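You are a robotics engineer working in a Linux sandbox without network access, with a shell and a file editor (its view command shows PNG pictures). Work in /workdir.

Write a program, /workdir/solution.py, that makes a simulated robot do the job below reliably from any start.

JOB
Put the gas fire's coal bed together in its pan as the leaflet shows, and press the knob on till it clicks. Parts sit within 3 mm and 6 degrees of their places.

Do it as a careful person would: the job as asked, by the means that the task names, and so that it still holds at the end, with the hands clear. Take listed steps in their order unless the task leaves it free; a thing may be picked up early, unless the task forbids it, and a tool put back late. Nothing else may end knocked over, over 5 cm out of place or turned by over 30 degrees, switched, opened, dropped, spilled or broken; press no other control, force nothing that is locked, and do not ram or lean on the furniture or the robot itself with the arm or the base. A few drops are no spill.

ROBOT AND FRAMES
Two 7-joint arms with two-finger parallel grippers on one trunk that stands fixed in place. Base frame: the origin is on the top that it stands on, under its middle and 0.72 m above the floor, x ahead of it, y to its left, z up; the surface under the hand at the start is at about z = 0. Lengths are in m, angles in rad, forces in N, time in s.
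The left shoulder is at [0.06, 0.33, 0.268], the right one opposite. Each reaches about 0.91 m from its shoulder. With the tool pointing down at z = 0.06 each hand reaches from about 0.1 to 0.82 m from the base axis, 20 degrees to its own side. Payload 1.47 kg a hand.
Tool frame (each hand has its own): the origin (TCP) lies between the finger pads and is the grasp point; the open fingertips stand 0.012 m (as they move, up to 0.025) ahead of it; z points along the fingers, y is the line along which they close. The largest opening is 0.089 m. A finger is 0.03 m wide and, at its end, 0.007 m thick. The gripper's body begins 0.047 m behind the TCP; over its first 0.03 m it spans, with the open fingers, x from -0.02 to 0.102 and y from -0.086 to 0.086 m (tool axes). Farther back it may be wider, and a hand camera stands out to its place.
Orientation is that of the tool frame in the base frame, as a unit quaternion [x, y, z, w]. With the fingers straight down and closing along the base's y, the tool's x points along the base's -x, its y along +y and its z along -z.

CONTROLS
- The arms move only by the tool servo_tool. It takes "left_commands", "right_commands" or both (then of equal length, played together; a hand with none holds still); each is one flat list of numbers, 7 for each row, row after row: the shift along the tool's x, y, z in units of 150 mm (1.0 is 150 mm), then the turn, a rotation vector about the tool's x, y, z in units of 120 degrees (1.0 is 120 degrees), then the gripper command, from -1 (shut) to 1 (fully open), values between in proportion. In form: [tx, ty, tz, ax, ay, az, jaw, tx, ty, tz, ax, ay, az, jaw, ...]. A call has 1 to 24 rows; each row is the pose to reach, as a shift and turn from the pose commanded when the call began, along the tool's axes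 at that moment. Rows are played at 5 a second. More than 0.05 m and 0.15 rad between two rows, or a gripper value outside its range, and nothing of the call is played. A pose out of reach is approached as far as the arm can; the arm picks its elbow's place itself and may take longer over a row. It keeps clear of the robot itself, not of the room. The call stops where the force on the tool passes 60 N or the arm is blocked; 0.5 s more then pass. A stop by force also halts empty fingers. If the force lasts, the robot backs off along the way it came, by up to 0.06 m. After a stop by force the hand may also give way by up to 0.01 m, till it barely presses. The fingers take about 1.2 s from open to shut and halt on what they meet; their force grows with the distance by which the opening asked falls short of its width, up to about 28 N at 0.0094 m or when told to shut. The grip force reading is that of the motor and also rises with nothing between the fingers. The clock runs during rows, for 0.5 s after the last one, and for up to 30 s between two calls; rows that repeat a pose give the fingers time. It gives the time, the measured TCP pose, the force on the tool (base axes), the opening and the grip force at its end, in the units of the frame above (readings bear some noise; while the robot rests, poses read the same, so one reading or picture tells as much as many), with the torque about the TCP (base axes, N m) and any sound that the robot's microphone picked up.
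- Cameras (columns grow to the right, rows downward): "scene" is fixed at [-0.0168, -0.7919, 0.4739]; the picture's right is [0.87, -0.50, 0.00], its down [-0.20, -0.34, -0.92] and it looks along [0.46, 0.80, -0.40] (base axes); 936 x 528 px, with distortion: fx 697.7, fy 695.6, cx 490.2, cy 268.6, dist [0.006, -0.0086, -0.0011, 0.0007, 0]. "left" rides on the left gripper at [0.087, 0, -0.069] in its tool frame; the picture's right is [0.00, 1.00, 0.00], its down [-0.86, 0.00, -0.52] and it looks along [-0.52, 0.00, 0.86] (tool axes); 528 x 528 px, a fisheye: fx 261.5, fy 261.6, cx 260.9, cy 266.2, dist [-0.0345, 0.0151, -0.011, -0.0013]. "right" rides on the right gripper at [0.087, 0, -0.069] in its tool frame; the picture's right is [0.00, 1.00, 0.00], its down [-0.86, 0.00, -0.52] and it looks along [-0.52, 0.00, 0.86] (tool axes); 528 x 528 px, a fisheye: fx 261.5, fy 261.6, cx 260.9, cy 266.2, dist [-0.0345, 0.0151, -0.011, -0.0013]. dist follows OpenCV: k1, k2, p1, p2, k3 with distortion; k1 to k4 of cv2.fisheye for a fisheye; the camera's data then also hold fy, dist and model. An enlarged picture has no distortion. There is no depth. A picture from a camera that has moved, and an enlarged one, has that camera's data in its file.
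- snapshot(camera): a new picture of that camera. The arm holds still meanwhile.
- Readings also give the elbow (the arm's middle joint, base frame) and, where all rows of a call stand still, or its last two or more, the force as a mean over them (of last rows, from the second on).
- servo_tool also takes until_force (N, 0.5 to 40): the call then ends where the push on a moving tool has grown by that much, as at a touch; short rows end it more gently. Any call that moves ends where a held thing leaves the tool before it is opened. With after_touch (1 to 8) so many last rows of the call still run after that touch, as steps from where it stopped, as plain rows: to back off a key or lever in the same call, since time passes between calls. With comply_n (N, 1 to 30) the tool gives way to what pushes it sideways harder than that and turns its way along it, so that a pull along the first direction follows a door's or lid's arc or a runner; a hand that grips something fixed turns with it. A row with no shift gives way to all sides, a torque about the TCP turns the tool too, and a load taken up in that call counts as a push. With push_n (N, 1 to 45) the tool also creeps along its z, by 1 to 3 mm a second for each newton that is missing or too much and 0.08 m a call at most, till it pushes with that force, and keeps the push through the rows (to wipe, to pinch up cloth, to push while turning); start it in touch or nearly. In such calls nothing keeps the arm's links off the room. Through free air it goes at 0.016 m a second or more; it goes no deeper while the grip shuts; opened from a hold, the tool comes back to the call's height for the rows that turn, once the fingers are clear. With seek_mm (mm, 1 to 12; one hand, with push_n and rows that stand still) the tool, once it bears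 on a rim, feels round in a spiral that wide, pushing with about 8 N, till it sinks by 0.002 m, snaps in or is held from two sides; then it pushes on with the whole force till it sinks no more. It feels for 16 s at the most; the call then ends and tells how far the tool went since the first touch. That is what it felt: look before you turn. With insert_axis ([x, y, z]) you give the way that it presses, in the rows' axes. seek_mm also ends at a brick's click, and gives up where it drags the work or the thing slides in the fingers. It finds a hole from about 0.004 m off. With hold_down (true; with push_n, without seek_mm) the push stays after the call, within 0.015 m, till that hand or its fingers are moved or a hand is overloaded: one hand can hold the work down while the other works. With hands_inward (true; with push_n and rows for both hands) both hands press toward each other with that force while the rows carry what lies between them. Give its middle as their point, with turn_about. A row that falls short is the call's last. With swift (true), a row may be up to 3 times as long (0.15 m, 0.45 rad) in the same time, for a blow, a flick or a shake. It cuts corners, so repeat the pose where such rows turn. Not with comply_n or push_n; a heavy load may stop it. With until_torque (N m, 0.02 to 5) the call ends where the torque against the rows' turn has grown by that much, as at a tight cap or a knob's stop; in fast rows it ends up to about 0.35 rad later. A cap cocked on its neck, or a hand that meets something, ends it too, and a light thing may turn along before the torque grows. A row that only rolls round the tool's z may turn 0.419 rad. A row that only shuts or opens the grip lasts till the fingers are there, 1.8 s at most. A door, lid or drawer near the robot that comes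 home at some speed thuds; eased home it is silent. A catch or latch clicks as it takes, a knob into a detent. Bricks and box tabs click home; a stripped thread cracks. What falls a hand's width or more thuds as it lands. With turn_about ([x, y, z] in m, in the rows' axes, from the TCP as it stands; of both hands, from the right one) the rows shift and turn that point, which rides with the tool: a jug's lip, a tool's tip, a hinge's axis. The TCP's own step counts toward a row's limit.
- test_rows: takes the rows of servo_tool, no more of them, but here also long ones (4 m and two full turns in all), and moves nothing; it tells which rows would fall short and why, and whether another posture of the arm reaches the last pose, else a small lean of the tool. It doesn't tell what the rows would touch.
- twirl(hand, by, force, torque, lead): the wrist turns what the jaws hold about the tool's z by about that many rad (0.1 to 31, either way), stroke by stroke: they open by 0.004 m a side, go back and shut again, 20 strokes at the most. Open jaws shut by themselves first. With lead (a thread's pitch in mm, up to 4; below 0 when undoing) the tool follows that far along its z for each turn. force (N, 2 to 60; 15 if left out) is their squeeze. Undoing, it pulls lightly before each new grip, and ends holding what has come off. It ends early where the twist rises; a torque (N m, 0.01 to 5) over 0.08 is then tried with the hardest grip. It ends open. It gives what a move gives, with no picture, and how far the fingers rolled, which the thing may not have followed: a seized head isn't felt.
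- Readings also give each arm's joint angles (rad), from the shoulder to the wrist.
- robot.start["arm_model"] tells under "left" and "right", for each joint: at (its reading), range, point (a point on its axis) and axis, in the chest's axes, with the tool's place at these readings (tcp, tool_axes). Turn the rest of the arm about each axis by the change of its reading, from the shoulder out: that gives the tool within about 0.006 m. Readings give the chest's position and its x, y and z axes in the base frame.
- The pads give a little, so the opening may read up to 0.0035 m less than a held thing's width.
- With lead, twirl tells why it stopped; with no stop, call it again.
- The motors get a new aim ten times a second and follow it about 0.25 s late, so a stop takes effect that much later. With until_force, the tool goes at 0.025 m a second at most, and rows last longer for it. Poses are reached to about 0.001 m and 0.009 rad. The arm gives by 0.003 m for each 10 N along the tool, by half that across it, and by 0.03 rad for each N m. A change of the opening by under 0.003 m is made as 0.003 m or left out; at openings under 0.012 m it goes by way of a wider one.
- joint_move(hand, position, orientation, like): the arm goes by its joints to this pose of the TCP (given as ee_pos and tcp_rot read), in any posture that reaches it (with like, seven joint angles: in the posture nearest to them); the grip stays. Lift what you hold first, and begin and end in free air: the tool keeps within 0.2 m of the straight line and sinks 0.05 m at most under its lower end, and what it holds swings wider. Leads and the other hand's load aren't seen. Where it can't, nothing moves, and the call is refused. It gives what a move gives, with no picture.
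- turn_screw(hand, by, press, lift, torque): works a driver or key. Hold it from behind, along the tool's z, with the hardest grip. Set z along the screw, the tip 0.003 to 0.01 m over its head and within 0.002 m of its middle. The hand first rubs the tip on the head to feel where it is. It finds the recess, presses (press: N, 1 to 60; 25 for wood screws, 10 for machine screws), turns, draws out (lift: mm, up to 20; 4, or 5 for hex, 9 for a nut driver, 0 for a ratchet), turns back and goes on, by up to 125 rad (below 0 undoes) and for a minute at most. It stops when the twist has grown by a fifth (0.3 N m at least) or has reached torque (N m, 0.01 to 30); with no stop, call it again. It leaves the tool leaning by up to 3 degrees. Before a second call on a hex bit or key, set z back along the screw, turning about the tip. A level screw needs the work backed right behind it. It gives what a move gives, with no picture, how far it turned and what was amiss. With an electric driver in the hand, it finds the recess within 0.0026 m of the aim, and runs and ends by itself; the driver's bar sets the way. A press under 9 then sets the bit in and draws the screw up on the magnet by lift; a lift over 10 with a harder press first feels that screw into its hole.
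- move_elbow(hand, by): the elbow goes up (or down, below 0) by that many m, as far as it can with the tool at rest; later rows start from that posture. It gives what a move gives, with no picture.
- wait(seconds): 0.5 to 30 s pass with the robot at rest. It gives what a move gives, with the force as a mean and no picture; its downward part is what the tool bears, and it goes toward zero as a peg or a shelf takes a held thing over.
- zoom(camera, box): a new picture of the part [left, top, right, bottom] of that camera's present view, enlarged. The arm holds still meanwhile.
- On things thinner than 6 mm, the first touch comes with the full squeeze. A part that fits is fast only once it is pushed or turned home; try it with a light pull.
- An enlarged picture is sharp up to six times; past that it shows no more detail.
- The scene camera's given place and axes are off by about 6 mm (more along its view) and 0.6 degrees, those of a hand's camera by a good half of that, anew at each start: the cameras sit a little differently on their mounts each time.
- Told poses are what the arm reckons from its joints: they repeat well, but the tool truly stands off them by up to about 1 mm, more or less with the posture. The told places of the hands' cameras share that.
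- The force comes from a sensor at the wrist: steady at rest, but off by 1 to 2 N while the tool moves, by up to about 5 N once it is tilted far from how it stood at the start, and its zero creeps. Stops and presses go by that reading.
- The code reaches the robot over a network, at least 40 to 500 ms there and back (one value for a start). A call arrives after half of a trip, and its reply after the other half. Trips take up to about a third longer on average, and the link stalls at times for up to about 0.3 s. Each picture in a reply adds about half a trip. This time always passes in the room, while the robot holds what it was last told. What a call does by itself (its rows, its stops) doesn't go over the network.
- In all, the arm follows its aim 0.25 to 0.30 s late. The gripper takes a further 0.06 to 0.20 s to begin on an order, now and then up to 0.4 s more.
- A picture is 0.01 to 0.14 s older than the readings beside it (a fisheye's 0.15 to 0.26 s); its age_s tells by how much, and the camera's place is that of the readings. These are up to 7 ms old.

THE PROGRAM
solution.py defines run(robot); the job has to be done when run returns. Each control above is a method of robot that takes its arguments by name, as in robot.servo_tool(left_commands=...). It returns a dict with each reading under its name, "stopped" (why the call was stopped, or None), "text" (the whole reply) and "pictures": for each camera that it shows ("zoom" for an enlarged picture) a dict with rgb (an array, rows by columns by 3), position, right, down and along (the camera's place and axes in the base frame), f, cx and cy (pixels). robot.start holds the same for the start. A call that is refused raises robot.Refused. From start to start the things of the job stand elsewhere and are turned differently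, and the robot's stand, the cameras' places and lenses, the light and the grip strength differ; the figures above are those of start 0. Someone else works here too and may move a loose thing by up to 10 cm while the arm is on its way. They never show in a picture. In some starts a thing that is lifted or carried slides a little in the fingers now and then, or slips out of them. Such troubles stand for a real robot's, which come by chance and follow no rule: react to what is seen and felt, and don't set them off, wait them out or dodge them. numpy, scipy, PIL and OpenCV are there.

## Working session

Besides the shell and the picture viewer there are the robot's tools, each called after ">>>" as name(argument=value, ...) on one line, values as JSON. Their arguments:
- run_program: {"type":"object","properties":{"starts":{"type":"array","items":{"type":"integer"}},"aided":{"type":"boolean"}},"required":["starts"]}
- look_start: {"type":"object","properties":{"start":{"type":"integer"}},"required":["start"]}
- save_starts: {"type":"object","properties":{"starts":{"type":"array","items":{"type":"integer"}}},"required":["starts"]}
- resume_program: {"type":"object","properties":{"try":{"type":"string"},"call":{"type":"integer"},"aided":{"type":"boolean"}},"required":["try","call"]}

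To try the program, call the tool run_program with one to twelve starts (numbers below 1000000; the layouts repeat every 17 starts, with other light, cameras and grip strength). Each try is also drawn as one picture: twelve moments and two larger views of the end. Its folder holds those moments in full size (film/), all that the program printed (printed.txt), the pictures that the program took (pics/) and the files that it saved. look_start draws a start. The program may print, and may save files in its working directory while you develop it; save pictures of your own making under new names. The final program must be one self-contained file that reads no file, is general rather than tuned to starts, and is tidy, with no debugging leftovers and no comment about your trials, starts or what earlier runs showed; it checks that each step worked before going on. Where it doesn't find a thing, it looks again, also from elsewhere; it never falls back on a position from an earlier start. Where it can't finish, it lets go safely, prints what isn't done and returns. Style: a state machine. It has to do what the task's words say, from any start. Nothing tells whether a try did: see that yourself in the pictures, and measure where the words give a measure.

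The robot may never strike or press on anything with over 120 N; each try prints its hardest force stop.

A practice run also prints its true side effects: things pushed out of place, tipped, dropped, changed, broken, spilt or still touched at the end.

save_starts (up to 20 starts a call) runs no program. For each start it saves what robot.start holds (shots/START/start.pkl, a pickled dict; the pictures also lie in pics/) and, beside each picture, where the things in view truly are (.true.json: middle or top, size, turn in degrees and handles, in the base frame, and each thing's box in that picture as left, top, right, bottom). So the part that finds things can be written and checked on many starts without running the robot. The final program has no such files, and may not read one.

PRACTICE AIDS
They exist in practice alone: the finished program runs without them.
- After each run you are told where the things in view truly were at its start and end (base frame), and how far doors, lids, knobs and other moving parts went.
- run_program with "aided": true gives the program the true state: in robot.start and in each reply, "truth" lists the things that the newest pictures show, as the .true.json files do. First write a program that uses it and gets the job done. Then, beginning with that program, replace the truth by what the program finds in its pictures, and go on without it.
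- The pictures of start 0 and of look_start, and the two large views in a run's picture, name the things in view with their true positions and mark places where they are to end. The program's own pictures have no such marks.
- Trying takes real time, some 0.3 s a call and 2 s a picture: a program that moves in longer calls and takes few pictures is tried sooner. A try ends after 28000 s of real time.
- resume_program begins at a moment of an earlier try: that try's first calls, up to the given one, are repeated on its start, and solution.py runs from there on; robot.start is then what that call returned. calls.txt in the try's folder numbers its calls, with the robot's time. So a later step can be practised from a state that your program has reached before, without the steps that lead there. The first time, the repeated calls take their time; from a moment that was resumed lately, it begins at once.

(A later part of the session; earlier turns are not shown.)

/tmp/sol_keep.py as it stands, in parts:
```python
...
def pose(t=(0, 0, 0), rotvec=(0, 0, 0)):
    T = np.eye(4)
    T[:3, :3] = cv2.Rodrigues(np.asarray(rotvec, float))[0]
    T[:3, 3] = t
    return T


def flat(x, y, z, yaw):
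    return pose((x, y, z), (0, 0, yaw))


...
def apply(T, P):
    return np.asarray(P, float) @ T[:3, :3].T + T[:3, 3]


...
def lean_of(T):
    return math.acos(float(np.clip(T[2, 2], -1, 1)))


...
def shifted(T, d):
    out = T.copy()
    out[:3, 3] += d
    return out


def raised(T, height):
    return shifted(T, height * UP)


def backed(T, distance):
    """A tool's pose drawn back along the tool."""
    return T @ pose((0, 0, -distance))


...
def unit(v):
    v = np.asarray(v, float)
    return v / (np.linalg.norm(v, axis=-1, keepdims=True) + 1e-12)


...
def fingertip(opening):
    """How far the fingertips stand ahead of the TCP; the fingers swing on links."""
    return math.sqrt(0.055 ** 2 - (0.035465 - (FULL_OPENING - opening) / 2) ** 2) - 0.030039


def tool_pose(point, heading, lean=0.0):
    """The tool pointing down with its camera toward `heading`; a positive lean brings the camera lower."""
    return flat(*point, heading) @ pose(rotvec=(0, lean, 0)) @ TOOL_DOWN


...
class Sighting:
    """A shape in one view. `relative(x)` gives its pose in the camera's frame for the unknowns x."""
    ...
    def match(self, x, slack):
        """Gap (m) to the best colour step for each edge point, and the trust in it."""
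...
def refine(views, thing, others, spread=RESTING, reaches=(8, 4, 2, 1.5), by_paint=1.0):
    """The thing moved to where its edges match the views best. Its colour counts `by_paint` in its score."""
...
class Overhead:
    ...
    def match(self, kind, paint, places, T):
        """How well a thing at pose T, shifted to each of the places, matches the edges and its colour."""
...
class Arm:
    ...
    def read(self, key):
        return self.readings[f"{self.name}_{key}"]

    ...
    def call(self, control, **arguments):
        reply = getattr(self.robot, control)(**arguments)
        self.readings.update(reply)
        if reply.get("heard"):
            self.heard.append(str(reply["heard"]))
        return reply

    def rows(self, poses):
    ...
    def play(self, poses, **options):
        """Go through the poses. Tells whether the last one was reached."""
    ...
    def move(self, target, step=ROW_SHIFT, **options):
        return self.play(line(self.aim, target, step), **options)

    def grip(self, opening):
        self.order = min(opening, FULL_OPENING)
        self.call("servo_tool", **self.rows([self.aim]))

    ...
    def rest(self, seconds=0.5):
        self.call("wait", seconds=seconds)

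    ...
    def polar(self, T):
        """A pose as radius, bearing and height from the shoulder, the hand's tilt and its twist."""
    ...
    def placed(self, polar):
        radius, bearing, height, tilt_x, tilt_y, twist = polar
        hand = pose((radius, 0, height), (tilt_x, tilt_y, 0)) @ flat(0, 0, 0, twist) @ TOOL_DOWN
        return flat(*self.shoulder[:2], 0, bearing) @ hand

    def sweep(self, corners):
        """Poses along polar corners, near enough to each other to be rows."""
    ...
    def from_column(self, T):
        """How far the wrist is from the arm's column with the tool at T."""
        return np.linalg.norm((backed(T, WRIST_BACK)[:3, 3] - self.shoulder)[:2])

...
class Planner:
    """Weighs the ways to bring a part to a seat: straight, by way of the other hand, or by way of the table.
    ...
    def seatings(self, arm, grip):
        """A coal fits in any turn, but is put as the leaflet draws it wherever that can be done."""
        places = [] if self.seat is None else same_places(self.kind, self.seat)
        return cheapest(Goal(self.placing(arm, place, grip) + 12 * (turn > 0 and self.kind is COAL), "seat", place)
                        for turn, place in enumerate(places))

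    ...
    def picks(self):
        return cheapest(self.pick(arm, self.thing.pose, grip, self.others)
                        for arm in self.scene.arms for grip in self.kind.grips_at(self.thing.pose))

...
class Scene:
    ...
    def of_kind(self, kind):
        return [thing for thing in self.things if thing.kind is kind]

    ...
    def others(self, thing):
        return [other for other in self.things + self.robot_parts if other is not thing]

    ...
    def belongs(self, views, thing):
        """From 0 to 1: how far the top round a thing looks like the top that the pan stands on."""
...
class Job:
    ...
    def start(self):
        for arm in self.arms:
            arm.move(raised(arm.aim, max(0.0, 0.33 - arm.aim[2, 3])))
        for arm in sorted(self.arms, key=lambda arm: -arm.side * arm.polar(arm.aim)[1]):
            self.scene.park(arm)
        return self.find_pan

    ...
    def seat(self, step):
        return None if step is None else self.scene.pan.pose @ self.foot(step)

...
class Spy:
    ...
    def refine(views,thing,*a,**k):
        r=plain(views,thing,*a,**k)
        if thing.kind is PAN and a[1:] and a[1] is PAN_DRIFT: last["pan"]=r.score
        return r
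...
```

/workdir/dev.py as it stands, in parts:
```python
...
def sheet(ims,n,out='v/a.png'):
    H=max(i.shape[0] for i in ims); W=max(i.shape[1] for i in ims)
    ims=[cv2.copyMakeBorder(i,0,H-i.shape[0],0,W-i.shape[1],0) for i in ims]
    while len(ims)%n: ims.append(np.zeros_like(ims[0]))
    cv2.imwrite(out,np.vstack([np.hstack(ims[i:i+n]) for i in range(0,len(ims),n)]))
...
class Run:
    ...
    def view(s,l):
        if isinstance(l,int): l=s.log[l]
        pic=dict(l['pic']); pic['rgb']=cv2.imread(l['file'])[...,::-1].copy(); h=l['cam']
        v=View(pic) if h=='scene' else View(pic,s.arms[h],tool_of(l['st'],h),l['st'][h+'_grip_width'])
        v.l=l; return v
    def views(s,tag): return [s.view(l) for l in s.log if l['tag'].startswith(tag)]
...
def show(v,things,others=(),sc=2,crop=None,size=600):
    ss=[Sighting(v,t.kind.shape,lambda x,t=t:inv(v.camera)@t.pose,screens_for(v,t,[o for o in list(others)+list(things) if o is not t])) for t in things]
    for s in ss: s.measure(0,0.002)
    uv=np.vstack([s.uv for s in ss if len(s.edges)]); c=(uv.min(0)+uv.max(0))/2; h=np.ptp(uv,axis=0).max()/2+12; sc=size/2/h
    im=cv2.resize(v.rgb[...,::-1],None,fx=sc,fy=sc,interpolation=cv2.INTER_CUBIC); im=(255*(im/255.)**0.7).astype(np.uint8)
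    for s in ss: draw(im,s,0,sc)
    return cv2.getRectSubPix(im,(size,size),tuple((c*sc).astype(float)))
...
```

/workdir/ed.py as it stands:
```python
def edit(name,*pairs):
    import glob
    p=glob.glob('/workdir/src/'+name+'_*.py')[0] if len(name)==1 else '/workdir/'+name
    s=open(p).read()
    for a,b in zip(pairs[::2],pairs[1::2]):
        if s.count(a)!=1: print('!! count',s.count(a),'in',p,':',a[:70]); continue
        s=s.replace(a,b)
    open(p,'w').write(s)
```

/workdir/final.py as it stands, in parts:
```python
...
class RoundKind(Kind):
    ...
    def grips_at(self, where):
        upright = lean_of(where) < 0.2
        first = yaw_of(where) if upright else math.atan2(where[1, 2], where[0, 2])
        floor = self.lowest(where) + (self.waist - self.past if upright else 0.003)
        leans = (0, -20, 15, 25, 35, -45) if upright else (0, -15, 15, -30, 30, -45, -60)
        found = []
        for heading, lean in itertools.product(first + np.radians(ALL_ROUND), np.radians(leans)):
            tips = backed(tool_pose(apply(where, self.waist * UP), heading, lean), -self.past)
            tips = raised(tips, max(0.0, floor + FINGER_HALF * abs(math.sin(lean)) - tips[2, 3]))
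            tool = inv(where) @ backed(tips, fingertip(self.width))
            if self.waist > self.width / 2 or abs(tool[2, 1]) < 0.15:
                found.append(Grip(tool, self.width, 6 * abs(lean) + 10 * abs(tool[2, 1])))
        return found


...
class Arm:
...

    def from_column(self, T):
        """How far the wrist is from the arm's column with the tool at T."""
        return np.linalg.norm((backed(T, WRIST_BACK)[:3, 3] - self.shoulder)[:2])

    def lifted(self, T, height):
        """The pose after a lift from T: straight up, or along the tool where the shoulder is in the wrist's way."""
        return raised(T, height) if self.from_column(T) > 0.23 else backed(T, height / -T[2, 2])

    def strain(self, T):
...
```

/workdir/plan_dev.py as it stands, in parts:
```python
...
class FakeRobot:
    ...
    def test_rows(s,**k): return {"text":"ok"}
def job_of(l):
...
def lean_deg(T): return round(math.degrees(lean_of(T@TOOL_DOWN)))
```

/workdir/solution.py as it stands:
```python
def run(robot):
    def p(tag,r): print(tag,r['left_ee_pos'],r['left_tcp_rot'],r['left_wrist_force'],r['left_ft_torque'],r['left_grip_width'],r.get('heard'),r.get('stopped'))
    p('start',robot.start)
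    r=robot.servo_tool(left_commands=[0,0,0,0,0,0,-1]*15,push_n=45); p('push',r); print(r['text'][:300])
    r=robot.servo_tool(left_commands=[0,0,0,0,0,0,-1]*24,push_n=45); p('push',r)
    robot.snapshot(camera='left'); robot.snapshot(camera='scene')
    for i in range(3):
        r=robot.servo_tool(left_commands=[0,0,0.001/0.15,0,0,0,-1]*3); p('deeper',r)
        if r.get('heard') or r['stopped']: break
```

>>> resume_program(try="020_start128", call=454)

```text
start 128: the program ran to its end; ended at 680 s after 7 calls; force stops 1, the hardest at 61 N; side effects: fb knob is still touched; picture: runs/021_start128/film.png
truly, at the start (base frame, m): burner pan middle [0.295, 0.32, 0.027], turned -66.0 degrees; burner plaque middle [0.164, 0.521, 0.011], turned 13.0 degrees; coal support middle [0.091, 0.615, 0.023], turned -12.0 degrees; moulded coal middle [0.422, 0.108, 0.019], turned -66.0 degrees; moulded coal middle [0.452, 0.021, 0.019], turned -12.0 degrees; moulded coal middle [0.542, -0.074, 0.019], turned 100.0 degrees; side cheek middle [0.144, -0.073, 0.056], turned -97.0 degrees; side cheek middle [0.137, -0.133, 0.056], turned -97.0 degrees; brass fret middle [0.361, -0.019, 0.042], turned -70.0 degrees; valve knob middle [0.111, 0.416, 0.009], turned -153.0 degrees; fret stand middle [0.361, -0.019, 0.009], turned -70.0 degrees; verandah post middle [0.166, 0.885, 0.077], turned -77.0 degrees; short pine tree middle [0.242, 0.887, 0.073], turned -77.0 degrees; verandah post middle [0.15, 0.954, 0.077], turned -77.0 degrees; gas fire leaflet middle [0.529, 0.353, 0.13], turned -79.0 degrees; fretwork beam middle [0.087, 0.939, 0.028], turned -77.0 degrees
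truly, at the end (base frame, m): burner pan middle [0.295, 0.32, 0.027], turned -66.0 degrees; burner plaque middle [0.291, 0.286, 0.035], turned -66.0 degrees; coal support middle [0.346, 0.309, 0.047], turned 114.0 degrees; moulded coal middle [0.346, 0.31, 0.085], turned -67.0 degrees; moulded coal middle [0.319, 0.367, 0.085], turned -65.0 degrees; moulded coal middle [0.371, 0.25, 0.085], turned -67.0 degrees; side cheek middle [0.273, 0.41, 0.066], turned -66.0 degrees; side cheek middle [0.371, 0.188, 0.066], turned -66.0 degrees; brass fret middle [0.247, 0.265, 0.052], turned -66.0 degrees; valve knob middle [0.194, 0.437, 0.054], turned -125.0 degrees; cedar slat middle [0.416, -0.565, 0.074], turned -77.0 degrees; gas fire leaflet middle [0.529, 0.353, 0.13], turned -79.0 degrees; cedar slat middle [0.459, -0.555, 0.074], turned -77.0 degrees; cedar slat middle [0.503, -0.545, 0.074], turned -77.0 degrees; cedar slat middle [0.547, -0.535, 0.074], turned -77.0 degrees; slat rack middle [0.503, -0.545, 0.012], turned -77.0 degrees
start [0.199, 0.4415, 0.0912] [0.919, 0.382, -0.091, 0.039] [1.4, 0.4, 1.2] [-0.04, 0.21, -0.01] 0.0 None stopped in row 8 (left hand): the force on the tool changed by as much as was asked; the commanded pose now lies on the row's line, as far along as the tool got
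push [0.2001, 0.4425, 0.0902] [0.919, 0.383, -0.085, 0.036] [-11.8, -7.8, 49.1] [0.03, 0.33, -0.05] 0.0 None None
time: 670.6
left_ee_pos: [0.2001, 0.4425, 0.0902]
left_tcp_rot: [0.919, 0.383, -0.085, 0.036]
left_wrist_force: [-11.8, -7.8, 49.1]
left_mean force: [-10.32, -6.58, 43.78]
left_ft_torque: [0.03, 0.33, -0.05]
left_grip_width: 0.0
left_finger_force: 22.0
left_joint angles: [-0.653, -0.719, -0.054, 3.0
push [0.2001, 0.4425, 0.0899] [0.919, 0.383, -0.085, 0.036] [-11.8, -7.4, 48.2] [0.01, 0.31, 0.0] 0.0 None None
deeper [0.2, 0.4425, 0.0898] [0.919, 0.383, -0.084, 0.035] [-11.4, -7.4, 50.8] [0.03, 0.29, 0.0] 0.0 None None
deeper [0.2001, 0.4425, 0.0898] [0.919, 0.383, -0.084, 0.035] [-12.3, -8.4, 53.6] [0.03, 0.32, -0.01] 0.0 None None
deeper [0.2007, 0.443, 0.0905] [0.919, 0.383, -0.083, 0.035] [1.8, 0.6, 3.9] [-0.03, 0.21, -0.01] 0.0 None stopped in row 3 (left hand): the force on the tool passed its limit at 61 N (the readings are from after the stop); the commanded pose is now the measured one
```

```bash
cd /workdir && cp /tmp/sol_keep.py solution.py; ls runs/021_start128/pics; python - <<'E'
import cv2,glob,numpy as np
a=cv2.imread('v/a.png'); f=sorted(glob.glob('runs/021_start128/pics/*left.png'))[-1]; b=cv2.imread(f)
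b=cv2.resize(b[200:400,160:360],(400,400),interpolation=cv2.INTER_CUBIC); b=(255*(b/255.)**0.6).astype(np.uint8)
a[:,1200:]=b; cv2.imwrite('v/b.png',a)
E
python - <<'E'
import pickle,glob
for d in sorted(glob.glob('/workdir/runs/020*')+glob.glob('/workdir/runs/019*')):
    L=pickle.load(open(d+'/log.pkl','rb')); out=[]
    for l in L:
        if l['tag'].startswith(('check valve','inspect')):
            t={x['name']:x for x in l['truth']}
            if 'valve knob' in t and 'burner pan' in t:
                o=(l['tag'][:5],round(1000*(t['valve knob']['foot_top_z'][0]-t['burner pan']['foot_top_z'][0])),round(1000*(t['valve knob']['centre'][2]-t['burner pan']['centre'][2])),t['valve knob']['yaw']-t['burner pan']['yaw'])
                if not out or out[-1]!=o: out.append(o)
    print(d[-12:],out)
E
```

```text
503_left.json
503_left.png
504_scene.json
504_scene.png
019_start115 [('inspe', 0, -18, -95.0), ('check', 46, 28, -72.0), ('inspe', 44, 26, -71.0)]
019_start118 [('check', 46, 28, 84.0), ('inspe', 44, 26, 84.0)]
019_start120 [('check', 45, 27, 255.0), ('inspe', 44, 26, 255.0)]
019_start124 [('check', 45, 27, 268.0), ('inspe', 44, 26, -89.0)]
020_start115 [('check', 46, 28, -87.0), ('inspe', 44, 26, -87.0)]
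020_start128 [('check', 45, 27, -58.0), ('inspe', 45, 27, -58.0), ('inspe', 45, 27, -59.0), ('inspe', 45, 27, -60.0)]
020_start129 [('check', 45, 27, 242.0), ('inspe', 44, 26, 242.0)]
020_start130 [('check', 44, 26, 65.0), ('inspe', 44, 26, 66.0)]
020_start131 []
020_start133 [('check', 46, 28, -66.0), ('inspe', 44, 26, -66.0)]
020_start134 [('check', 45, 27, 234.0), ('inspe', 44, 26, 234.0)]
020_start135 [('check', 46, 28, -65.0), ('inspe', 44, 26, -65.0)]
020_start136 [('check', 45, 27, 41.0), ('inspe', 44, 26, 41.0)]
020_start137 [('inspe', 0, -18, 246.0), ('check', 45, 27, 256.0), ('inspe', 44, 26, 256.0)]
020_start138 [('check', 45, 27, 7.0), ('inspe', 44, 26, 7.0)]
020_start139 [('check', 45, 27, 255.0), ('inspe', 44, 26, 256.0)]
```

View /workdir/v/b.png

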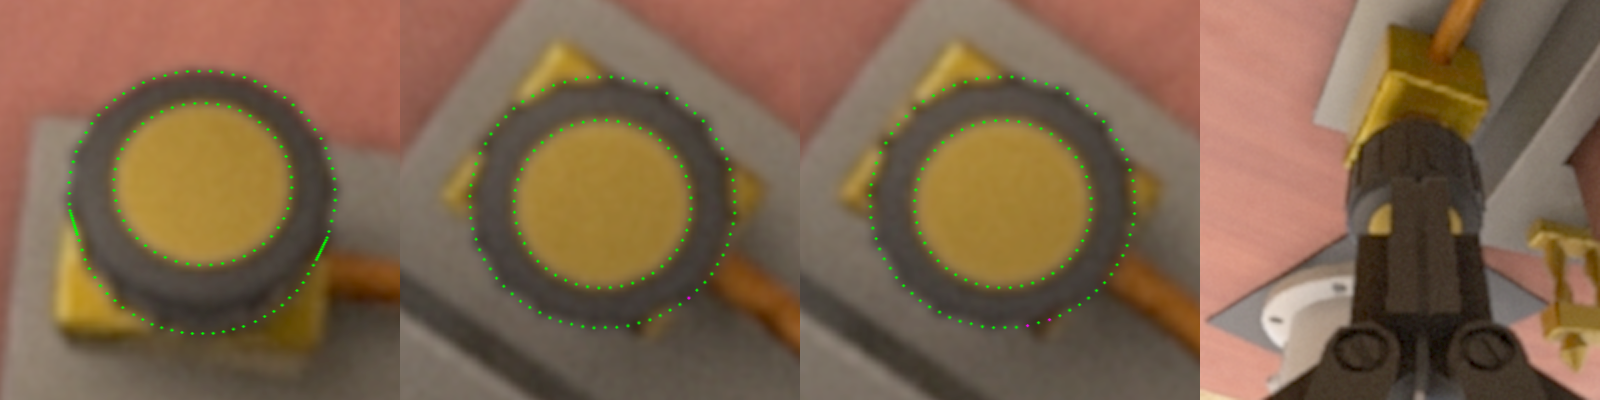

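```bash
cd /workdir && cat src/[a-h]_*.py > solution.py; cat >> solution.py <<'E'

def run(robot):
    def p(tag): r=arm.readings; print(tag,r['left_ee_pos'],r['left_wrist_force'],r['left_ft_torque'],arm.heard,r.get('stopped'))
    arm=Arm(robot,dict(robot.start),'left'); arm.order=0.0
    T=arm.aim; arm.move(raised(T,0.012)); side=unit(T[:3,0]*(1,1,0))
    T=shifted(T,-0.014*side); arm.move(raised(T,0.012)); arm.move(raised(T,-0.008),0.003,until_force=6); p('touch')
    try: arm.play([arm.aim]*15,push_n=45,insert_axis=(-arm.aim[2,:3]).tolist())
    except robot.Refused as e:
        print(e); arm.play([arm.aim]*15,push_n=45)
    p('push'); arm.move(raised(T,0.04),0.02); p('up')
E
```

```text
(no output)
```

>>> resume_program(try="020_start128", call=454)

```text
start 128: the program ran to its end; ended at 675 s after 5 calls; force stops 0; side effects: none; picture: runs/022_start128/film.png
truly, at the start (base frame, m): burner pan middle [0.295, 0.32, 0.027], turned -66.0 degrees; burner plaque middle [0.164, 0.521, 0.011], turned 13.0 degrees; coal support middle [0.091, 0.615, 0.023], turned -12.0 degrees; moulded coal middle [0.422, 0.108, 0.019], turned -66.0 degrees; moulded coal middle [0.452, 0.021, 0.019], turned -12.0 degrees; moulded coal middle [0.542, -0.074, 0.019], turned 100.0 degrees; side cheek middle [0.144, -0.073, 0.056], turned -97.0 degrees; side cheek middle [0.137, -0.133, 0.056], turned -97.0 degrees; brass fret middle [0.361, -0.019, 0.042], turned -70.0 degrees; valve knob middle [0.111, 0.416, 0.009], turned -153.0 degrees; fret stand middle [0.361, -0.019, 0.009], turned -70.0 degrees; verandah post middle [0.166, 0.885, 0.077], turned -77.0 degrees; short pine tree middle [0.242, 0.887, 0.073], turned -77.0 degrees; verandah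 post middle [0.15, 0.954, 0.077], turned -77.0 degrees; gas fire leaflet middle [0.529, 0.353, 0.13], turned -79.0 degrees; fretwork beam middle [0.087, 0.939, 0.028], turned -77.0 degrees
truly, at the end (base frame, m): burner pan middle [0.295, 0.32, 0.027], turned -66.0 degrees; burner plaque middle [0.291, 0.286, 0.035], turned -66.0 degrees; coal support middle [0.346, 0.309, 0.047], turned 114.0 degrees; moulded coal middle [0.346, 0.31, 0.085], turned -67.0 degrees; moulded coal middle [0.319, 0.367, 0.085], turned -65.0 degrees; moulded coal middle [0.371, 0.25, 0.085], turned -67.0 degrees; side cheek middle [0.273, 0.41, 0.066], turned -66.0 degrees; side cheek middle [0.371, 0.188, 0.066], turned -66.0 degrees; brass fret middle [0.247, 0.265, 0.052], turned -66.0 degrees; valve knob middle [0.194, 0.436, 0.054], turned -124.0 degrees; cedar slat middle [0.416, -0.565, 0.074], turned -77.0 degrees; gas fire leaflet middle [0.529, 0.353, 0.13], turned -79.0 degrees; cedar slat middle [0.459, -0.555, 0.074], turned -77.0 degrees; cedar slat middle [0.503, -0.545, 0.074], turned -77.0 degrees; cedar slat middle [0.547, -0.535, 0.074], turned -77.0 degrees; slat rack middle [0.503, -0.545, 0.012], turned -77.0 degrees
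touch [0.1893, 0.4324, 0.0917] [1.6, 0.2, 0.9] [-0.04, 0.24, -0.02] [] stopped in row 6 (left hand): the force on the tool changed by as much as was asked; the commanded pose now lies on the row's line, as far along as the tool got
push [0.1903, 0.4332, 0.0908] [-11.7, -12.1, 44.1] [-0.11, 0.31, -0.03] [] None
up [0.188, 0.4303, 0.1162] [1.8, 0.8, 0.0] [-0.11, 0.27, 0.0] [] None
```

```bash
cd /workdir && cat src/[a-h]_*.py > solution.py; cat >> solution.py <<'E'

def run(robot):
    def p(tag): r=arm.readings; print(tag,r['left_ee_pos'],r['left_wrist_force'],r['left_ft_torque'],arm.heard,(r.get('stopped') or '')[:60])
    arm=Arm(robot,dict(robot.start),'left'); arm.order=0.0
    T=arm.aim; arm.move(raised(T,0.012)); side=unit(T[:3,0]*(1,1,0))
    T=shifted(T,-0.014*side); arm.move(raised(T,0.012)); arm.rest(); p('free'); arm.move(raised(T,-0.008),0.003,until_force=6); p('touch')
    A=arm.aim
    for i in range(7):
        A2=raised(A,-0.002); arm.aim=A; arm.call('servo_tool',**arm.rows([A2]*3)); A=A2; p('step')
        if arm.heard or arm.readings['stopped'] or arm.read('wrist_force')[2]>50: break
    arm.aim=arm.tool; arm.move(raised(T,0.03)); arm.aim=arm.tool
    if not arm.heard:
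        arm.move(raised(T,0.012)); arm.move(raised(T,-0.008),0.003,until_force=6); p('touch')
        try: arm.play([arm.aim]*20,push_n=45,comply_n=2); p('comply')
        except robot.Refused as e: print(e)
    arm.move(raised(T,0.04),0.02); p('up')
E
```

```text
(no output)
```

>>> resume_program(try="020_start128", call=454)

```text
start 128: the program ran to its end; ended at 690 s after 16 calls; force stops 0; side effects: none; picture: runs/023_start128/film.png
truly, at the start (base frame, m): burner pan middle [0.295, 0.32, 0.027], turned -66.0 degrees; burner plaque middle [0.164, 0.521, 0.011], turned 13.0 degrees; coal support middle [0.091, 0.615, 0.023], turned -12.0 degrees; moulded coal middle [0.422, 0.108, 0.019], turned -66.0 degrees; moulded coal middle [0.452, 0.021, 0.019], turned -12.0 degrees; moulded coal middle [0.542, -0.074, 0.019], turned 100.0 degrees; side cheek middle [0.144, -0.073, 0.056], turned -97.0 degrees; side cheek middle [0.137, -0.133, 0.056], turned -97.0 degrees; brass fret middle [0.361, -0.019, 0.042], turned -70.0 degrees; valve knob middle [0.111, 0.416, 0.009], turned -153.0 degrees; fret stand middle [0.361, -0.019, 0.009], turned -70.0 degrees; verandah post middle [0.166, 0.885, 0.077], turned -77.0 degrees; short pine tree middle [0.242, 0.887, 0.073], turned -77.0 degrees; verandah post middle [0.15, 0.954, 0.077], turned -77.0 degrees; gas fire leaflet middle [0.529, 0.353, 0.13], turned -79.0 degrees; fretwork beam middle [0.087, 0.939, 0.028], turned -77.0 degrees
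truly, at the end (base frame, m): burner pan middle [0.295, 0.32, 0.027], turned -66.0 degrees; burner plaque middle [0.291, 0.286, 0.035], turned -66.0 degrees; coal support middle [0.345, 0.309, 0.047], turned 114.0 degrees; moulded coal middle [0.346, 0.31, 0.085], turned -67.0 degrees; moulded coal middle [0.319, 0.367, 0.085], turned -65.0 degrees; moulded coal middle [0.371, 0.25, 0.085], turned -66.0 degrees; side cheek middle [0.272, 0.41, 0.066], turned -66.0 degrees; side cheek middle [0.371, 0.188, 0.066], turned -66.0 degrees; brass fret middle [0.247, 0.265, 0.052], turned -66.0 degrees; valve knob middle [0.194, 0.437, 0.053], turned -124.0 degrees; cedar slat middle [0.416, -0.565, 0.074], turned -77.0 degrees; gas fire leaflet middle [0.529, 0.353, 0.13], turned -79.0 degrees; cedar slat middle [0.459, -0.555, 0.074], turned -77.0 degrees; cedar slat middle [0.503, -0.545, 0.074], turned -77.0 degrees; cedar slat middle [0.547, -0.535, 0.074], turned -77.0 degrees; slat rack middle [0.503, -0.545, 0.012], turned -77.0 degrees
free [0.1904, 0.432, 0.1034] [1.8, 0.6, -0.1] [-0.09, 0.26, -0.02] [] 
touch [0.1897, 0.4326, 0.0918] [2.2, 0.6, 0.8] [-0.02, 0.24, -0.02] [] stopped in row 6 (left hand): the force on the tool changed 
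step [0.1896, 0.4326, 0.0917] [1.7, 0.1, 4.7] [0.02, 0.21, -0.02] [] 
step [0.1901, 0.4331, 0.0916] [0.2, -1.3, 10.4] [-0.01, 0.25, -0.02] [] 
step [0.1903, 0.4334, 0.0914] [-2.2, -3.0, 15.8] [-0.02, 0.25, -0.02] [] 
step [0.1905, 0.4336, 0.0909] [-2.7, -3.8, 20.7] [-0.01, 0.2, -0.03] [] 
step [0.1907, 0.4335, 0.0908] [-6.7, -2.7, 24.7] [0.06, 0.29, -0.01] [] 
step [0.1906, 0.4336, 0.0908] [-6.7, -7.7, 31.2] [-0.03, 0.26, -0.04] [] 
step [0.1906, 0.4336, 0.0907] [-9.0, -9.8, 37.3] [-0.05, 0.27, -0.04] [] 
touch [0.1895, 0.4319, 0.0918] [1.5, 0.2, 0.9] [-0.07, 0.25, -0.01] [] stopped in row 6 (left hand): the force on the tool changed 
comply [0.1877, 0.4299, 0.0896] [4.3, 4.2, 42.9] [0.37, -0.18, -0.02] ['snap'] 
up [0.1757, 0.4179, 0.1082] [1.6, 0.4, 0.2] [-0.04, 0.24, -0.01] ['snap']
```

```bash
cd /workdir && tail -12 runs/020_start131/dev.txt | cut -c1-220; cat > t25.py <<'E'
from plan_dev import *
R=Run('020_start131'); job,sc,cur=job_of(R.log[-1])
k=sc.of_kind(KNOB)[0]; print(k.middle,lean_of(k.pose),[a.shoulder for a in job.arms])
P=Planner(sc,k,job.seat(8))
for p in P.picks[:20]:
    T=k.pose@p.grip.tool; g=P.seatings(p.arm,p.grip)
    print(p.arm.name,round(p.cost,1),lean_deg(T),p.arm.polar(T),round(p.arm.from_column(T),3),p.opening,[round(x.cost,1) for x in g[:1]])
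print(len(P.picks))
E
python t25.py
```

```text
      test_rows 470 left hand would fall short: row 14, 15 (row 14: the arm would meet the robot's body; short by 0.012 m and 0.0 rad; another posture of the arm reaches the last p
      test_rows 471 left hand would fall short: row 12, 13, 14, 15 (row 12: joint 1, 2 at its end (1 is at the shoulder); short by 0.006 m and 0.0 rad; another posture of the arm r
      test_rows 472 left hand would fall short: row 15 (row 15: the arm would meet the robot's body; short by 0.016 m and 0.0 rad; another posture of the arm reaches the last pose)
      test_rows 473 left hand would fall short: row 14, 15 (row 14: joint 1 at its end (1 is at the shoulder); short by 0.024 m and 0.0 rad; another posture of the arm reaches the 
      test_rows 474 left hand would fall short: row 14 (row 14: the arm would meet the robot's body; short by 0.035 m and 0.0 rad; another posture of the arm reaches the last pose)
      test_rows 475 left hand would fall short: row 14, 15 (row 14: joint 1, 2 at its end (1 is at the shoulder); short by 0.059 m and 0.0 rad; another posture of the arm reaches t
      test_rows 476 left hand would fall short: row 14, 15 (row 14: the arm would meet the robot's body; short by 0.012 m and 0.0 rad; another posture of the arm reaches the last p
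      test_rows 477 left hand would fall short: row 12, 13, 14, 15 (row 12: joint 1, 2 at its end (1 is at the shoulder); short by 0.006 m and 0.0 rad; another posture of the arm r
finish valve knob call 477 t 789 cpu 129
      joint_move left 481 None
report valve knob call 481 t 808 cpu 130
END there is no way to take the valve knob to its place calls 481 pics 88 t 808 cpu 130 elbows {'left': (0.3521, 99), 'right': (0.4609, 77)} {'grasp': 8, 'insert': 9, 'look_again': 1}
[ 0.102  0.409 -0.001] 1.2125004450344802e-06 [array([0.06 , 0.33 , 0.268]), array([ 0.06 , -0.33 ,  0.268])]
left 3.9 35 [ 0.1    1.067  0.022  0.072  0.607 -0.118] 0.241 0.054000000000000006 [np.float64(0.8)]
left 3.9 35 [ 0.1    1.094  0.022 -0.071  0.607  0.116] 0.241 0.054000000000000006 [np.float64(0.8)]
left 5.5 25 [ 0.097  1.07   0.022  0.053  0.433 -0.122] 0.201 0.054000000000000006 [np.float64(0.9)]
left 5.6 25 [ 0.097  1.091  0.022 -0.052  0.433  0.119] 0.201 0.054000000000000006 [np.float64(0.9)]
left 7.7 35 [ 0.099  1.04   0.022  0.211  0.573 -0.353] 0.237 0.054000000000000006 [np.float64(0.8)]
left 8.1 35 [ 0.099  1.121  0.022 -0.21   0.574  0.351] 0.237 0.054000000000000006 [np.float64(0.8)]
left 10.8 25 [ 0.096  1.05   0.022  0.155  0.408 -0.363] 0.198 0.054000000000000006 [np.float64(0.9)]
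left 11.3 25 [ 0.096  1.112  0.022 -0.154  0.408  0.361] 0.198 0.054000000000000006 [np.float64(0.9)]
8
```

```bash
cd /workdir && grep -n "test_rows 4[4-7]" runs/020_start131/dev.txt | head -9 | cut -c1-175; python - <<'E'
import pickle,glob
S=pickle.load(open(sorted(glob.glob('/workdir/shots/*/start.pkl'))[0],'rb'))
print(S['arm_model']['left'])
E
cat src/[a-h]_*.py > solution.py; cat >> solution.py <<'E'

def run(robot):
    import re
    arm=Arm(robot,dict(robot.start),'left'); arm.order=0.05; F=open('scan.txt','w')
    a=arm.polar(arm.aim); b=np.array([0.33,1.08,0.25,0,0,0]); m=a.copy(); m[2]=0.3
    arm.play(arm.sweep([a,m,b]))
    for r in (0.07,0.09,0.11,0.13):
      for cam in (0,90):
        print('radius',r,'cam',cam,'cols: direction of wrist from radial -120..120',file=F)
        for lean in (20,28,35,45,55,65):
            row=[]
            for d in range(-120,121,30):
                point=arm.shoulder*(1,1,0)+[r*math.cos(1.08),r*math.sin(1.08),-0.003+0.015*math.sin(math.radians(lean))]
                T=backed(tool_pose(point,1.08+math.radians(d),math.radians(lean)),fingertip(0.034))@flat(0,0,0,math.radians(cam))
                mid=arm.polar(backed(T,0.12)); mid[2]=max(mid[2],0.15); mid[0]=max(mid[0],0.25)
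                t=robot.test_rows(**arm.rows([arm.placed(mid),backed(T,0.07),T]))['text']
                m=re.search(r'row (\d+): (.*?); short by (\S+) m and (\S+)',t)
                row.append('ok' if not m else m[1]+('B' if 'body' in m[2] else 'J' if 'joint' in m[2] else '?')+'%d'%(float(m[3])*1000)+('*' if 'another posture of the arm reaches' in t else ''))
            print(' ',lean,' '.join('%-7s'%x for x in row),file=F,flush=True)
E
```

```text
225:      test_rows 458 left hand would fall short: row 14 (row 14: the arm would meet the robot's body; short by 0.016 m and 0.0 rad; another posture of the arm reaches the l
226:      test_rows 459 left hand would fall short: row 13, 14 (row 13: joint 1 at its end (1 is at the shoulder); short by 0.024 m and 0.0 rad; another posture of the arm rea
227:      test_rows 460 left hand would fall short: row 13 (row 13: the arm would meet the robot's body; short by 0.035 m and 0.0 rad; another posture of the arm reaches the l
228:      test_rows 461 left hand would fall short: row 13, 14 (row 13: joint 1, 2 at its end (1 is at the shoulder); short by 0.059 m and 0.0 rad; another posture of the arm 
229:      test_rows 462 left hand would fall short: row 12, 13 (row 12: the arm would meet the robot's body; short by 0.012 m and 0.0 rad; another posture of the arm reaches t
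230:      test_rows 463 left hand would fall short: row 12, 13, 14, 15 (row 12: joint 1, 2 at its end (1 is at the shoulder); short by 0.006 m and 0.0 rad; another posture of 
231:      test_rows 464 left hand would fall short: row 13, 14 (row 13: the arm would meet the robot's body; short by 0.047 m and 0.0 rad; another posture of the arm reaches t
232:      test_rows 465 left hand would fall short: row 12, 13, 14, 15 (row 12: joint 1, 2 at its end (1 is at the shoulder); short by 0.026 m and 0.0 rad; another posture of 
233:      test_rows 466 left hand would fall short: row 15 (row 15: the arm would meet the robot's body; short by 0.016 m and 0.0 rad; another posture of the arm reaches the l
{'at': [1.15628, -0.65415, -0.48241, 2.20697, -0.28658, 1.5331, -2.36876], 'range': [[-3.05433, 3.05433], [-2.02458, 2.05949], [-3.05433, 3.05433], [-0.05236, 3.15905], [-3.05433, 3.05433], [-1.65806, 3.10669], [-3.05433, 3.05433]], 'point': [[0.06, 0.33, 0.0], [0.06, 0.33, 0.0], [-0.0118, 0.4932, 0.2325], [0.0253, 0.4692, 0.2608], [0.2875, 0.2438, 0.3222], [0.2875, 0.2438, 0.3222], [0.3419, 0.1907, 0.2251]], 'axis': [[0.0, 0.0, -1.0], [0.9153, 0.4028, 0.0], [0.2451, -0.557, -0.7936], [0.6625, 0.6938, -0.2823], [-0.7149, 0.6982, 0.0379], [0.6987, 0.7154, 0.0002], [0.0, -0.0004, 1.0]], 'slides': [False, False, False, False, False, False, False], 'tcp': [0.3419, 0.1908, 0.0753], 'tool_axes': [[-1.0, 0.0007, 0.0], [0.0007, 1.0, 0.0004], [0.0, 0.0004, -1.0]]}
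```

>>> resume_program(try="020_start131", call=8)

```text
start 131: the program ran to its end; ended at 130 s after 433 calls; force stops 0; side effects: none; picture: runs/024_start131/film.png
truly, at the start (base frame, m): burner pan middle [0.335, 0.28, 0.02], turned -99.0 degrees; burner plaque middle [0.248, 0.502, 0.004], turned 6.0 degrees; coal support middle [0.266, 0.573, 0.016], turned 1.0 degrees; moulded coal middle [0.473, 0.027, 0.012], turned -79.0 degrees; moulded coal middle [0.437, -0.044, 0.012], turned 9.0 degrees; moulded coal middle [0.482, -0.123, 0.012], turned 32.0 degrees; side cheek middle [0.122, -0.158, 0.049], turned -83.0 degrees; side cheek middle [0.129, -0.217, 0.049], turned -83.0 degrees; brass fret middle [0.358, -0.111, 0.035], turned -81.0 degrees; valve knob middle [0.103, 0.409, 0.002], turned 158.0 degrees; verandah post middle [0.292, 0.857, 0.07], turned -86.0 degrees; fretwork beam middle [0.221, 0.922, 0.021], turned -86.0 degrees; verandah post middle [0.286, 0.927, 0.07], turned -86.0 degrees; fret stand middle [0.358, -0.111, 0.002], turned -81.0 degrees; short pine tree middle [0.367, 0.847, 0.066], turned -86.0 degrees; post rack middle [0.296, 0.927, 0.004], turned -86.0 degrees
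truly, at the end (base frame, m): burner pan middle [0.335, 0.28, 0.02], turned -99.0 degrees; burner plaque middle [0.248, 0.502, 0.004], turned 6.0 degrees; coal support middle [0.266, 0.573, 0.016], turned 1.0 degrees; moulded coal middle [0.473, 0.027, 0.012], turned -79.0 degrees; moulded coal middle [0.437, -0.044, 0.012], turned 9.0 degrees; moulded coal middle [0.482, -0.123, 0.012], turned 32.0 degrees; side cheek middle [0.122, -0.158, 0.049], turned -83.0 degrees; side cheek middle [0.129, -0.217, 0.049], turned -83.0 degrees; brass fret middle [0.358, -0.111, 0.035], turned -81.0 degrees; valve knob middle [0.103, 0.409, 0.002], turned 158.0 degrees; cedar slat middle [0.326, -0.615, 0.067], turned -86.0 degrees; verandah post middle [0.292, 0.857, 0.07], turned -86.0 degrees; cedar slat middle [0.371, -0.611, 0.067], turned -86.0 degrees; short pine tree middle [0.367, 0.847, 0.066], turned -86.0 degrees; cedar slat middle [0.416, -0.608, 0.067], turned -86.0 degrees; cedar slat middle [0.461, -0.605, 0.067], turned -86.0 degrees
```

```bash
cd /workdir && cat runs/024*/scan.txt
```

```text
radius 0.07 cam 0 cols: direction of wrist from radial -120..120
  20 2B84    2B45    2B29    2B10    3B54    3B66    2B15    2B41    2B77   
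  28 2B64    2B42    2B21    3B70    3B38    3B42    2B4     2B28    2B62   
  35 2B64    2B40    2B14    3B55    3B29    3B32    3B61    2B25    2B62   
  45 2B62    2B33    3B72    3B42    3B20    3B25    3B47    2B19    2B64   
  55 2B59    2B24    3B61    3B34    ok      3B17    3B38    2B13    2B64   
  65 2B53    2B18    3B53    3B28    ok      ok      3B32    2B8     2B62   
radius 0.07 cam 90 cols: direction of wrist from radial -120..120
  20 2B132   2B35    2B25    2B20    2B20    2B20    2B20    2B46    2B75   
  28 1B16    2B88    2B19    2B10    3B70    3B70    2B12    2B20    2B43   
  35 1B38    2B28    2B14    3B70    3B55    3B57    3B70    2B15    2B31   
  45 1B56    2B71    2B4     3B53    3B39    3B41    3B54    2B5     2B42   
  55 1B60    2J98    3B60    3B39    3B28    3B29    3B42    3B64    2B47   
  65 1B59    2J129   3B48    3B31    3B20    3B22    3B32    3B52    2B47   
radius 0.09 cam 0 cols: direction of wrist from radial -120..120
  20 2B73    2J31    2B8     3J44    ok      ok      3B66    2B31    2B65   
  28 2B63    2B25    3B70    3B28    ok      ok      3B41    2B9     2B57   
  35 2B52    2B20    3B57    ok      ok      ok      3B32    3B72    2B46   
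  45 2B53    2B15    3B42    ok      ok      ok      3B23    3B60    2B45   
  55 2B50    2B8     3B35    ok      ok      ok      3B16*   3B48    2B47   
  65 2B48    3B71    3B29    ok      ok      ok      ok      3B41    2B46   
radius 0.09 cam 90 cols: direction of wrist from radial -120..120
  20 2B126   2B82    3B69    3B69    3B70    3B68    3B69    2B10    2B79   
  28 2B176   2B62    3B53    3B42    3B34    3B34    3B45    3B67    2B41   
  35 1B20    3B64    3B39    3B31    3B20    3B25    3B34    3B42    2B24   
  45 1B45    2B55    3B26    3B19    3B10    3B15    3B22    3B29    2B9    
  55 1B61    2J61    3B17    3B12    3B4     3B7     3B15    3B19    2B9    
  65 1B68    2J94    3B10    3B6     ok      ok      3B7     3B13    2B11   
radius 0.11 cam 0 cols: direction of wrist from radial -120..120
  20 2B56    2B19    3B18    ok      ok      ok      ok      2J22    2B61   
  28 2B55    2B3     ok      ok      ok      ok      ok      3B51    2B43   
  35 2B45    3B67    ok      ok      ok      ok      ok      3B38    2B38   
  45 2B35    3B53    ok      ok      ok      ok      ok      3B31    2B27   
  55 2B36    3B42    ok      ok      ok      ok      ok      3B16    2B26   
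  65 2B35    3B36    ok      ok      ok      ok      ok      3B6     2B24   
radius 0.11 cam 90 cols: direction of wrist from radial -120..120
  20 2B123   2B73    3B4     ok      3B15    3B4     ok      3J55    2J42   
  28 2B145   2B56    ok      ok      ok      ok      ok      3B16*   2B45   
  35 2B169   2B37    ok      ok      ok      ok      ok      ok      2B16   
  45 1B33    2B35    ok      ok      ok      ok      ok      ok      3B69   
  55 1B54    3B19    ok      ok      ok      ok      ok      ok      3B54   
  65 1B64    2J75    ok      ok      ok      ok      ok      ok      3B53   
radius 0.13 cam 0 cols: direction of wrist from radial -120..120
  20 2B37    2B5     ok      ok      ok      ok      ok      3J35    2J33   
  28 2B38    3B35    ok      ok      ok      ok      ok      3B9     2B38   
  35 2B36    3B32    ok      ok      ok      ok      ok      ok      2B24   
  45 2B25    3B19    ok      ok      ok      ok      ok      ok      2B18   
  55 2B16    3B6     ok      ok      ok      ok      ok      ok      2B19   
  65 2B15    ok      ok      ok      ok      ok      ok      ok      2B19   
radius 0.13 cam 90 cols: direction of wrist from radial -120..120
  20 2B111   2B62    ok      ok      ok      ok      ok      3J33*   2J33   
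  28 2B104   2B48    ok      ok      ok      ok      ok      ok      2B46   
  35 2B142   2B30    ok      ok      ok      ok      ok      ok      2B15   
  45 1B17    2B13    ok      ok      ok      ok      ok      ok      3B42   
  55 1B44    2B9     ok      ok      ok      ok      ok      ok      3B47   
  65 1B58    ok      ok      ok      ok      ok      ok      ok      3B44   
```

```bash
cd /workdir && python - <<'E'
from ed import edit
edit('e','''    def from_column(self, T):
        """How far the wrist is from the arm's column with the tool at T."""
        return np.linalg.norm((backed(T, WRIST_BACK)[:3, 3] - self.shoulder)[:2])

    def lifted(self, T, height):
        """The pose after a lift from T: straight up, or along the tool where the shoulder is in the wrist's way."""
        return raised(T, height) if self.from_column(T) > 0.23 else backed(T, height / -T[2, 2])
''','''    def from_column(self, T, back=WRIST_BACK):
        """How far the wrist, or another point behind the TCP, is from the arm's column with the tool at T."""
        return np.linalg.norm((backed(T, back)[:3, 3] - self.shoulder)[:2])

    def lifted(self, T, height):
        """The pose after a lift from T: straight up, or along the tool where the arm's own column is in the way."""
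        roomy = self.from_column(T) > 0.23 and self.from_column(T, 0.0) > 0.13
        return raised(T, height) if roomy else backed(T, height / -T[2, 2])
''')
edit('b','(0, -20, 15, 25, 35, -45)','(0, -20, 15, 25, 35, -45, 50)')
E
cat > t26.py <<'E'
from plan_dev import *
ims=[]
for name,ns in (('020_start133',(91,95,99)),('020_start136',(108,112,116))):
    R=Run(name); later=[l for l in R.log if l['tag'].startswith('approach')][0]
    job,sc,cur=job_of(later); R.arms={a.name:a for a in job.arms}
    for l in [l for l in R.log if l['n']<=ns[-1]][-3:]:
        v=R.view(l); ims.append(show(v,sc.of_kind(CHEEK)+sc.of_kind(RACK),sc.others(None),size=520))
sheet(ims,3)
E
python t26.py
```

```text
(no output)
```

View /workdir/v/a.png

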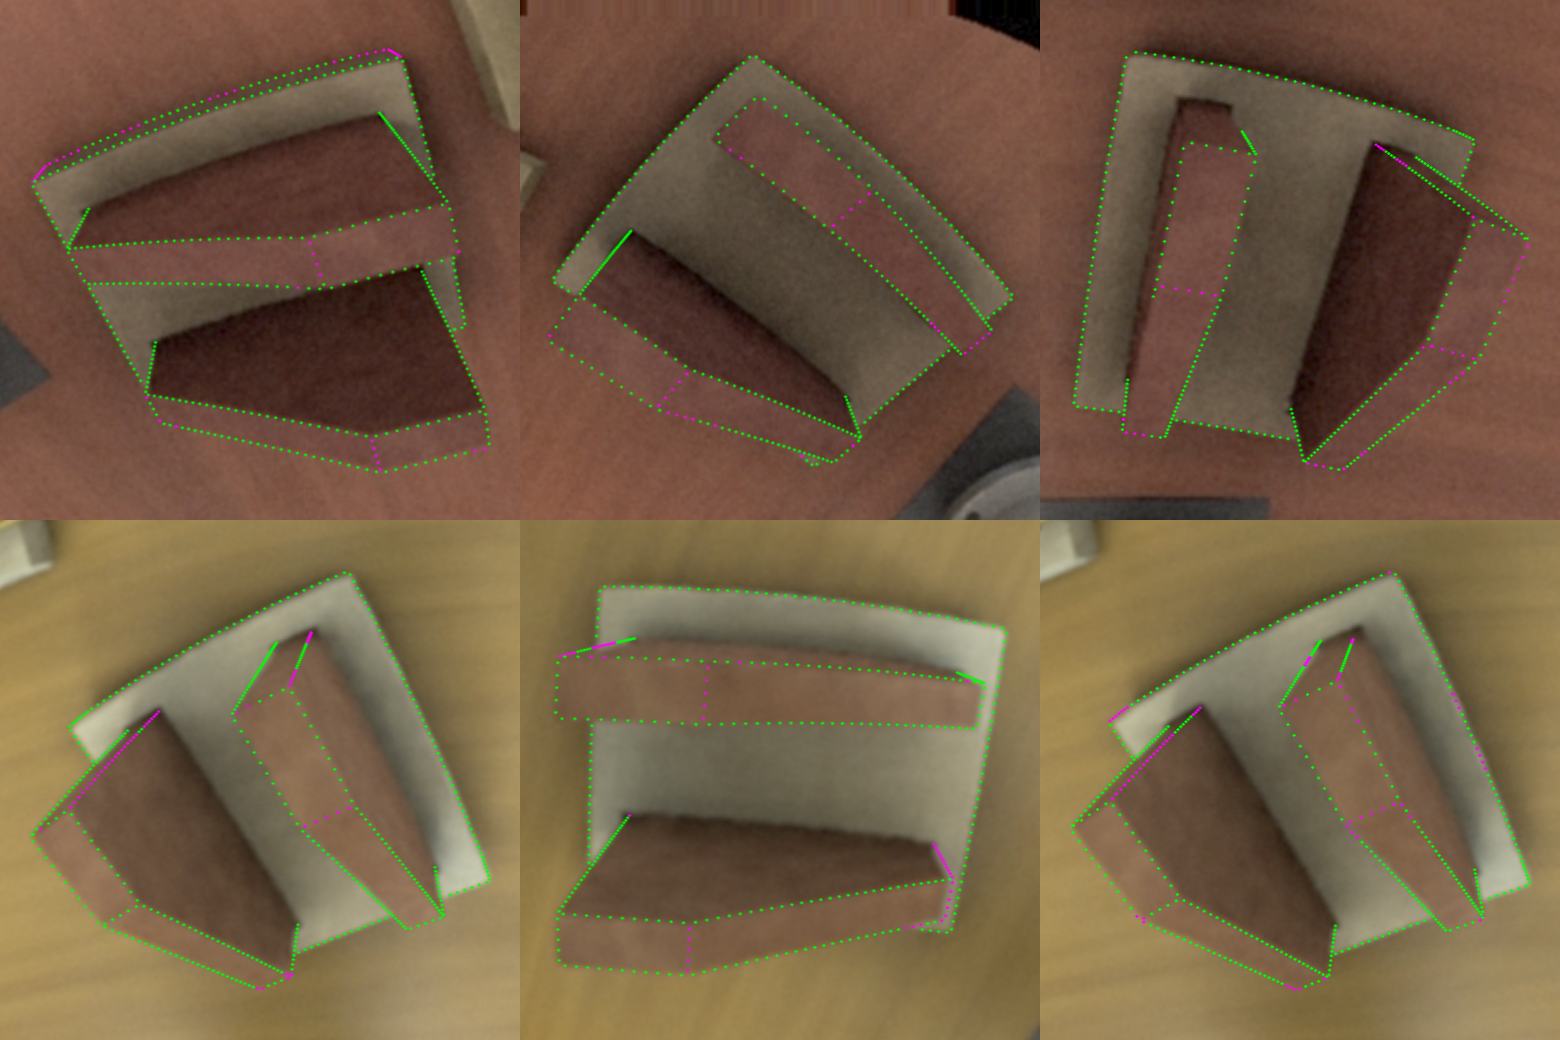

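```bash
cd /workdir && cat > t27.py <<'E'
from plan_dev import *
import collections
S=collections.defaultdict(list)
def support2(self,x,k):
    trust, weight = self.match(x, 0.6 * MM)[1], self.edges[:, 13]*np.where(self.outline,1,k)
    angles = np.arange(12) * math.pi / 12
    facing = (self.normal @ [np.cos(angles), np.sin(angles)]) ** 6 * weight[:, None]
    overall = trust @ weight / weight.sum()
    return math.sqrt(overall * ((trust @ facing + overall) / (facing.sum(axis=0) + 1)).min())
for d in sorted(glob.glob('runs/'+sys.argv[1]+'*')):
    R=Run(d); later=[l for l in R.log if l['tag'].startswith('approach')][0]
    job,sc,cur=job_of(later); R.arms={a.name:a for a in job.arms}
    V=R.views('take_stock'); out=[]
    for t in sc.things:
        if t.kind in(PAN,LEAFLET): continue
        vs=[v for v in V if np.linalg.norm(apply(inv(v.tool),t.middle)[:2]-(0.07,0))<0.015 and apply(inv(v.tool),t.middle)[2]<0.27][-3:]
        if len(vs)<2: continue
        r=[]
        for k in(1,0.25):
            Sighting.support=lambda s,x,k=k:support2(s,x,k)
            f=refine(vs,t,sc.others(t),RESTING,(3,1.5),0.0); r.append(f.score)
        p=refine(vs,t,sc.others(t),RESTING,(3,1.5),1.0).score/f.score
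        out.append('%s %d>%d p%d b%d'%(t.kind.name[-5:],r[0]*100,r[1]*100,p*100,100*sc.belongs(vs,t)))
    print(d[-3:],' | '.join(out))
E
python t27.py 020
```

```text
115  rack 93>93 p100 b100 | stand 77>77 p100 b100 | laque 88>88 p100 b100 |  fret 64>64 p100 b100 |  coal 90>90 p100 b100 |  coal 91>91 p100 b100
128  rack 90>90 p100 b100 | stand 76>76 p100 b100 | laque 80>80 p95 b100 | cheek 60>62 p100 b100 | cheek 65>68 p100 b100 |  fret 68>68 p100 b100 |  coal 92>92 p100 b100
129  rack 97>97 p100 b100 | stand 65>65 p100 b100 | laque 82>82 p100 b100 | cheek 78>85 p100 b100 | cheek 80>85 p100 b100 |  fret 60>60 p100 b100 |  coal 96>96 p100 b100 |  coal 91>91 p100 b100 |  coal 97>97 p100 b100 |  knob 92>91 p100 b100
130 stand 89>89 p100 b100 | cheek 75>77 p100 b100 |  rack 75>83 p100 b100 | cheek 73>78 p100 b100 |  fret 65>65 p100 b100 |  coal 92>92 p100 b100
131  rack 69>84 p100 b100 | stand 83>83 p100 b100 | laque 85>85 p100 b100 | cheek 76>78 p81 b100 |  fret 66>66 p100 b100 |  coal 85>85 p100 b100 |  coal 89>89 p100 b100
133  rack 88>87 p100 b100 | stand 83>83 p100 b100 | cheek 64>67 p68 b100 | cheek 60>66 p80 b100 |  fret 69>69 p100 b100 |  coal 90>90 p100 b100 |  coal 89>89 p100 b100
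134 stand 84>84 p100 b100 | cheek 62>69 p100 b100 |  rack 86>86 p100 b100 | cheek 66>72 p100 b100 |  fret 60>60 p100 b100 |  coal 93>93 p100 b100 |  coal 88>88 p100 b100
135 stand 88>88 p100 b100 |  fret 68>67 p100 b100 |  coal 94>94 p100 b100
136  rack 70>77 p100 b100 | stand 63>63 p100 b100 | laque 76>76 p100 b100 | cheek 57>64 p100 b100 |  fret 52>52 p100 b100 |  coal 86>86 p100 b100 | cheek 58>67 p100 b100
137  rack 96>96 p100 b100 | stand 63>63 p100 b100 | cheek 70>72 p100 b100 | cheek 79>80 p100 b100 |  fret 56>56 p97 b100
138  rack 77>85 p100 b100 | stand 89>89 p100 b100 | cheek 74>85 p96 b100 |  fret 66>66 p100 b100 |  coal 86>86 p100 b100
139  rack 84>89 p100 b100 | stand 86>86 p100 b100 | cheek 77>85 p100 b100 | cheek 77>86 p100 b100 |  fret 66>66 p100 b100 |  coal 90>90 p100 b100 |  coal 89>89 p100 b100
```

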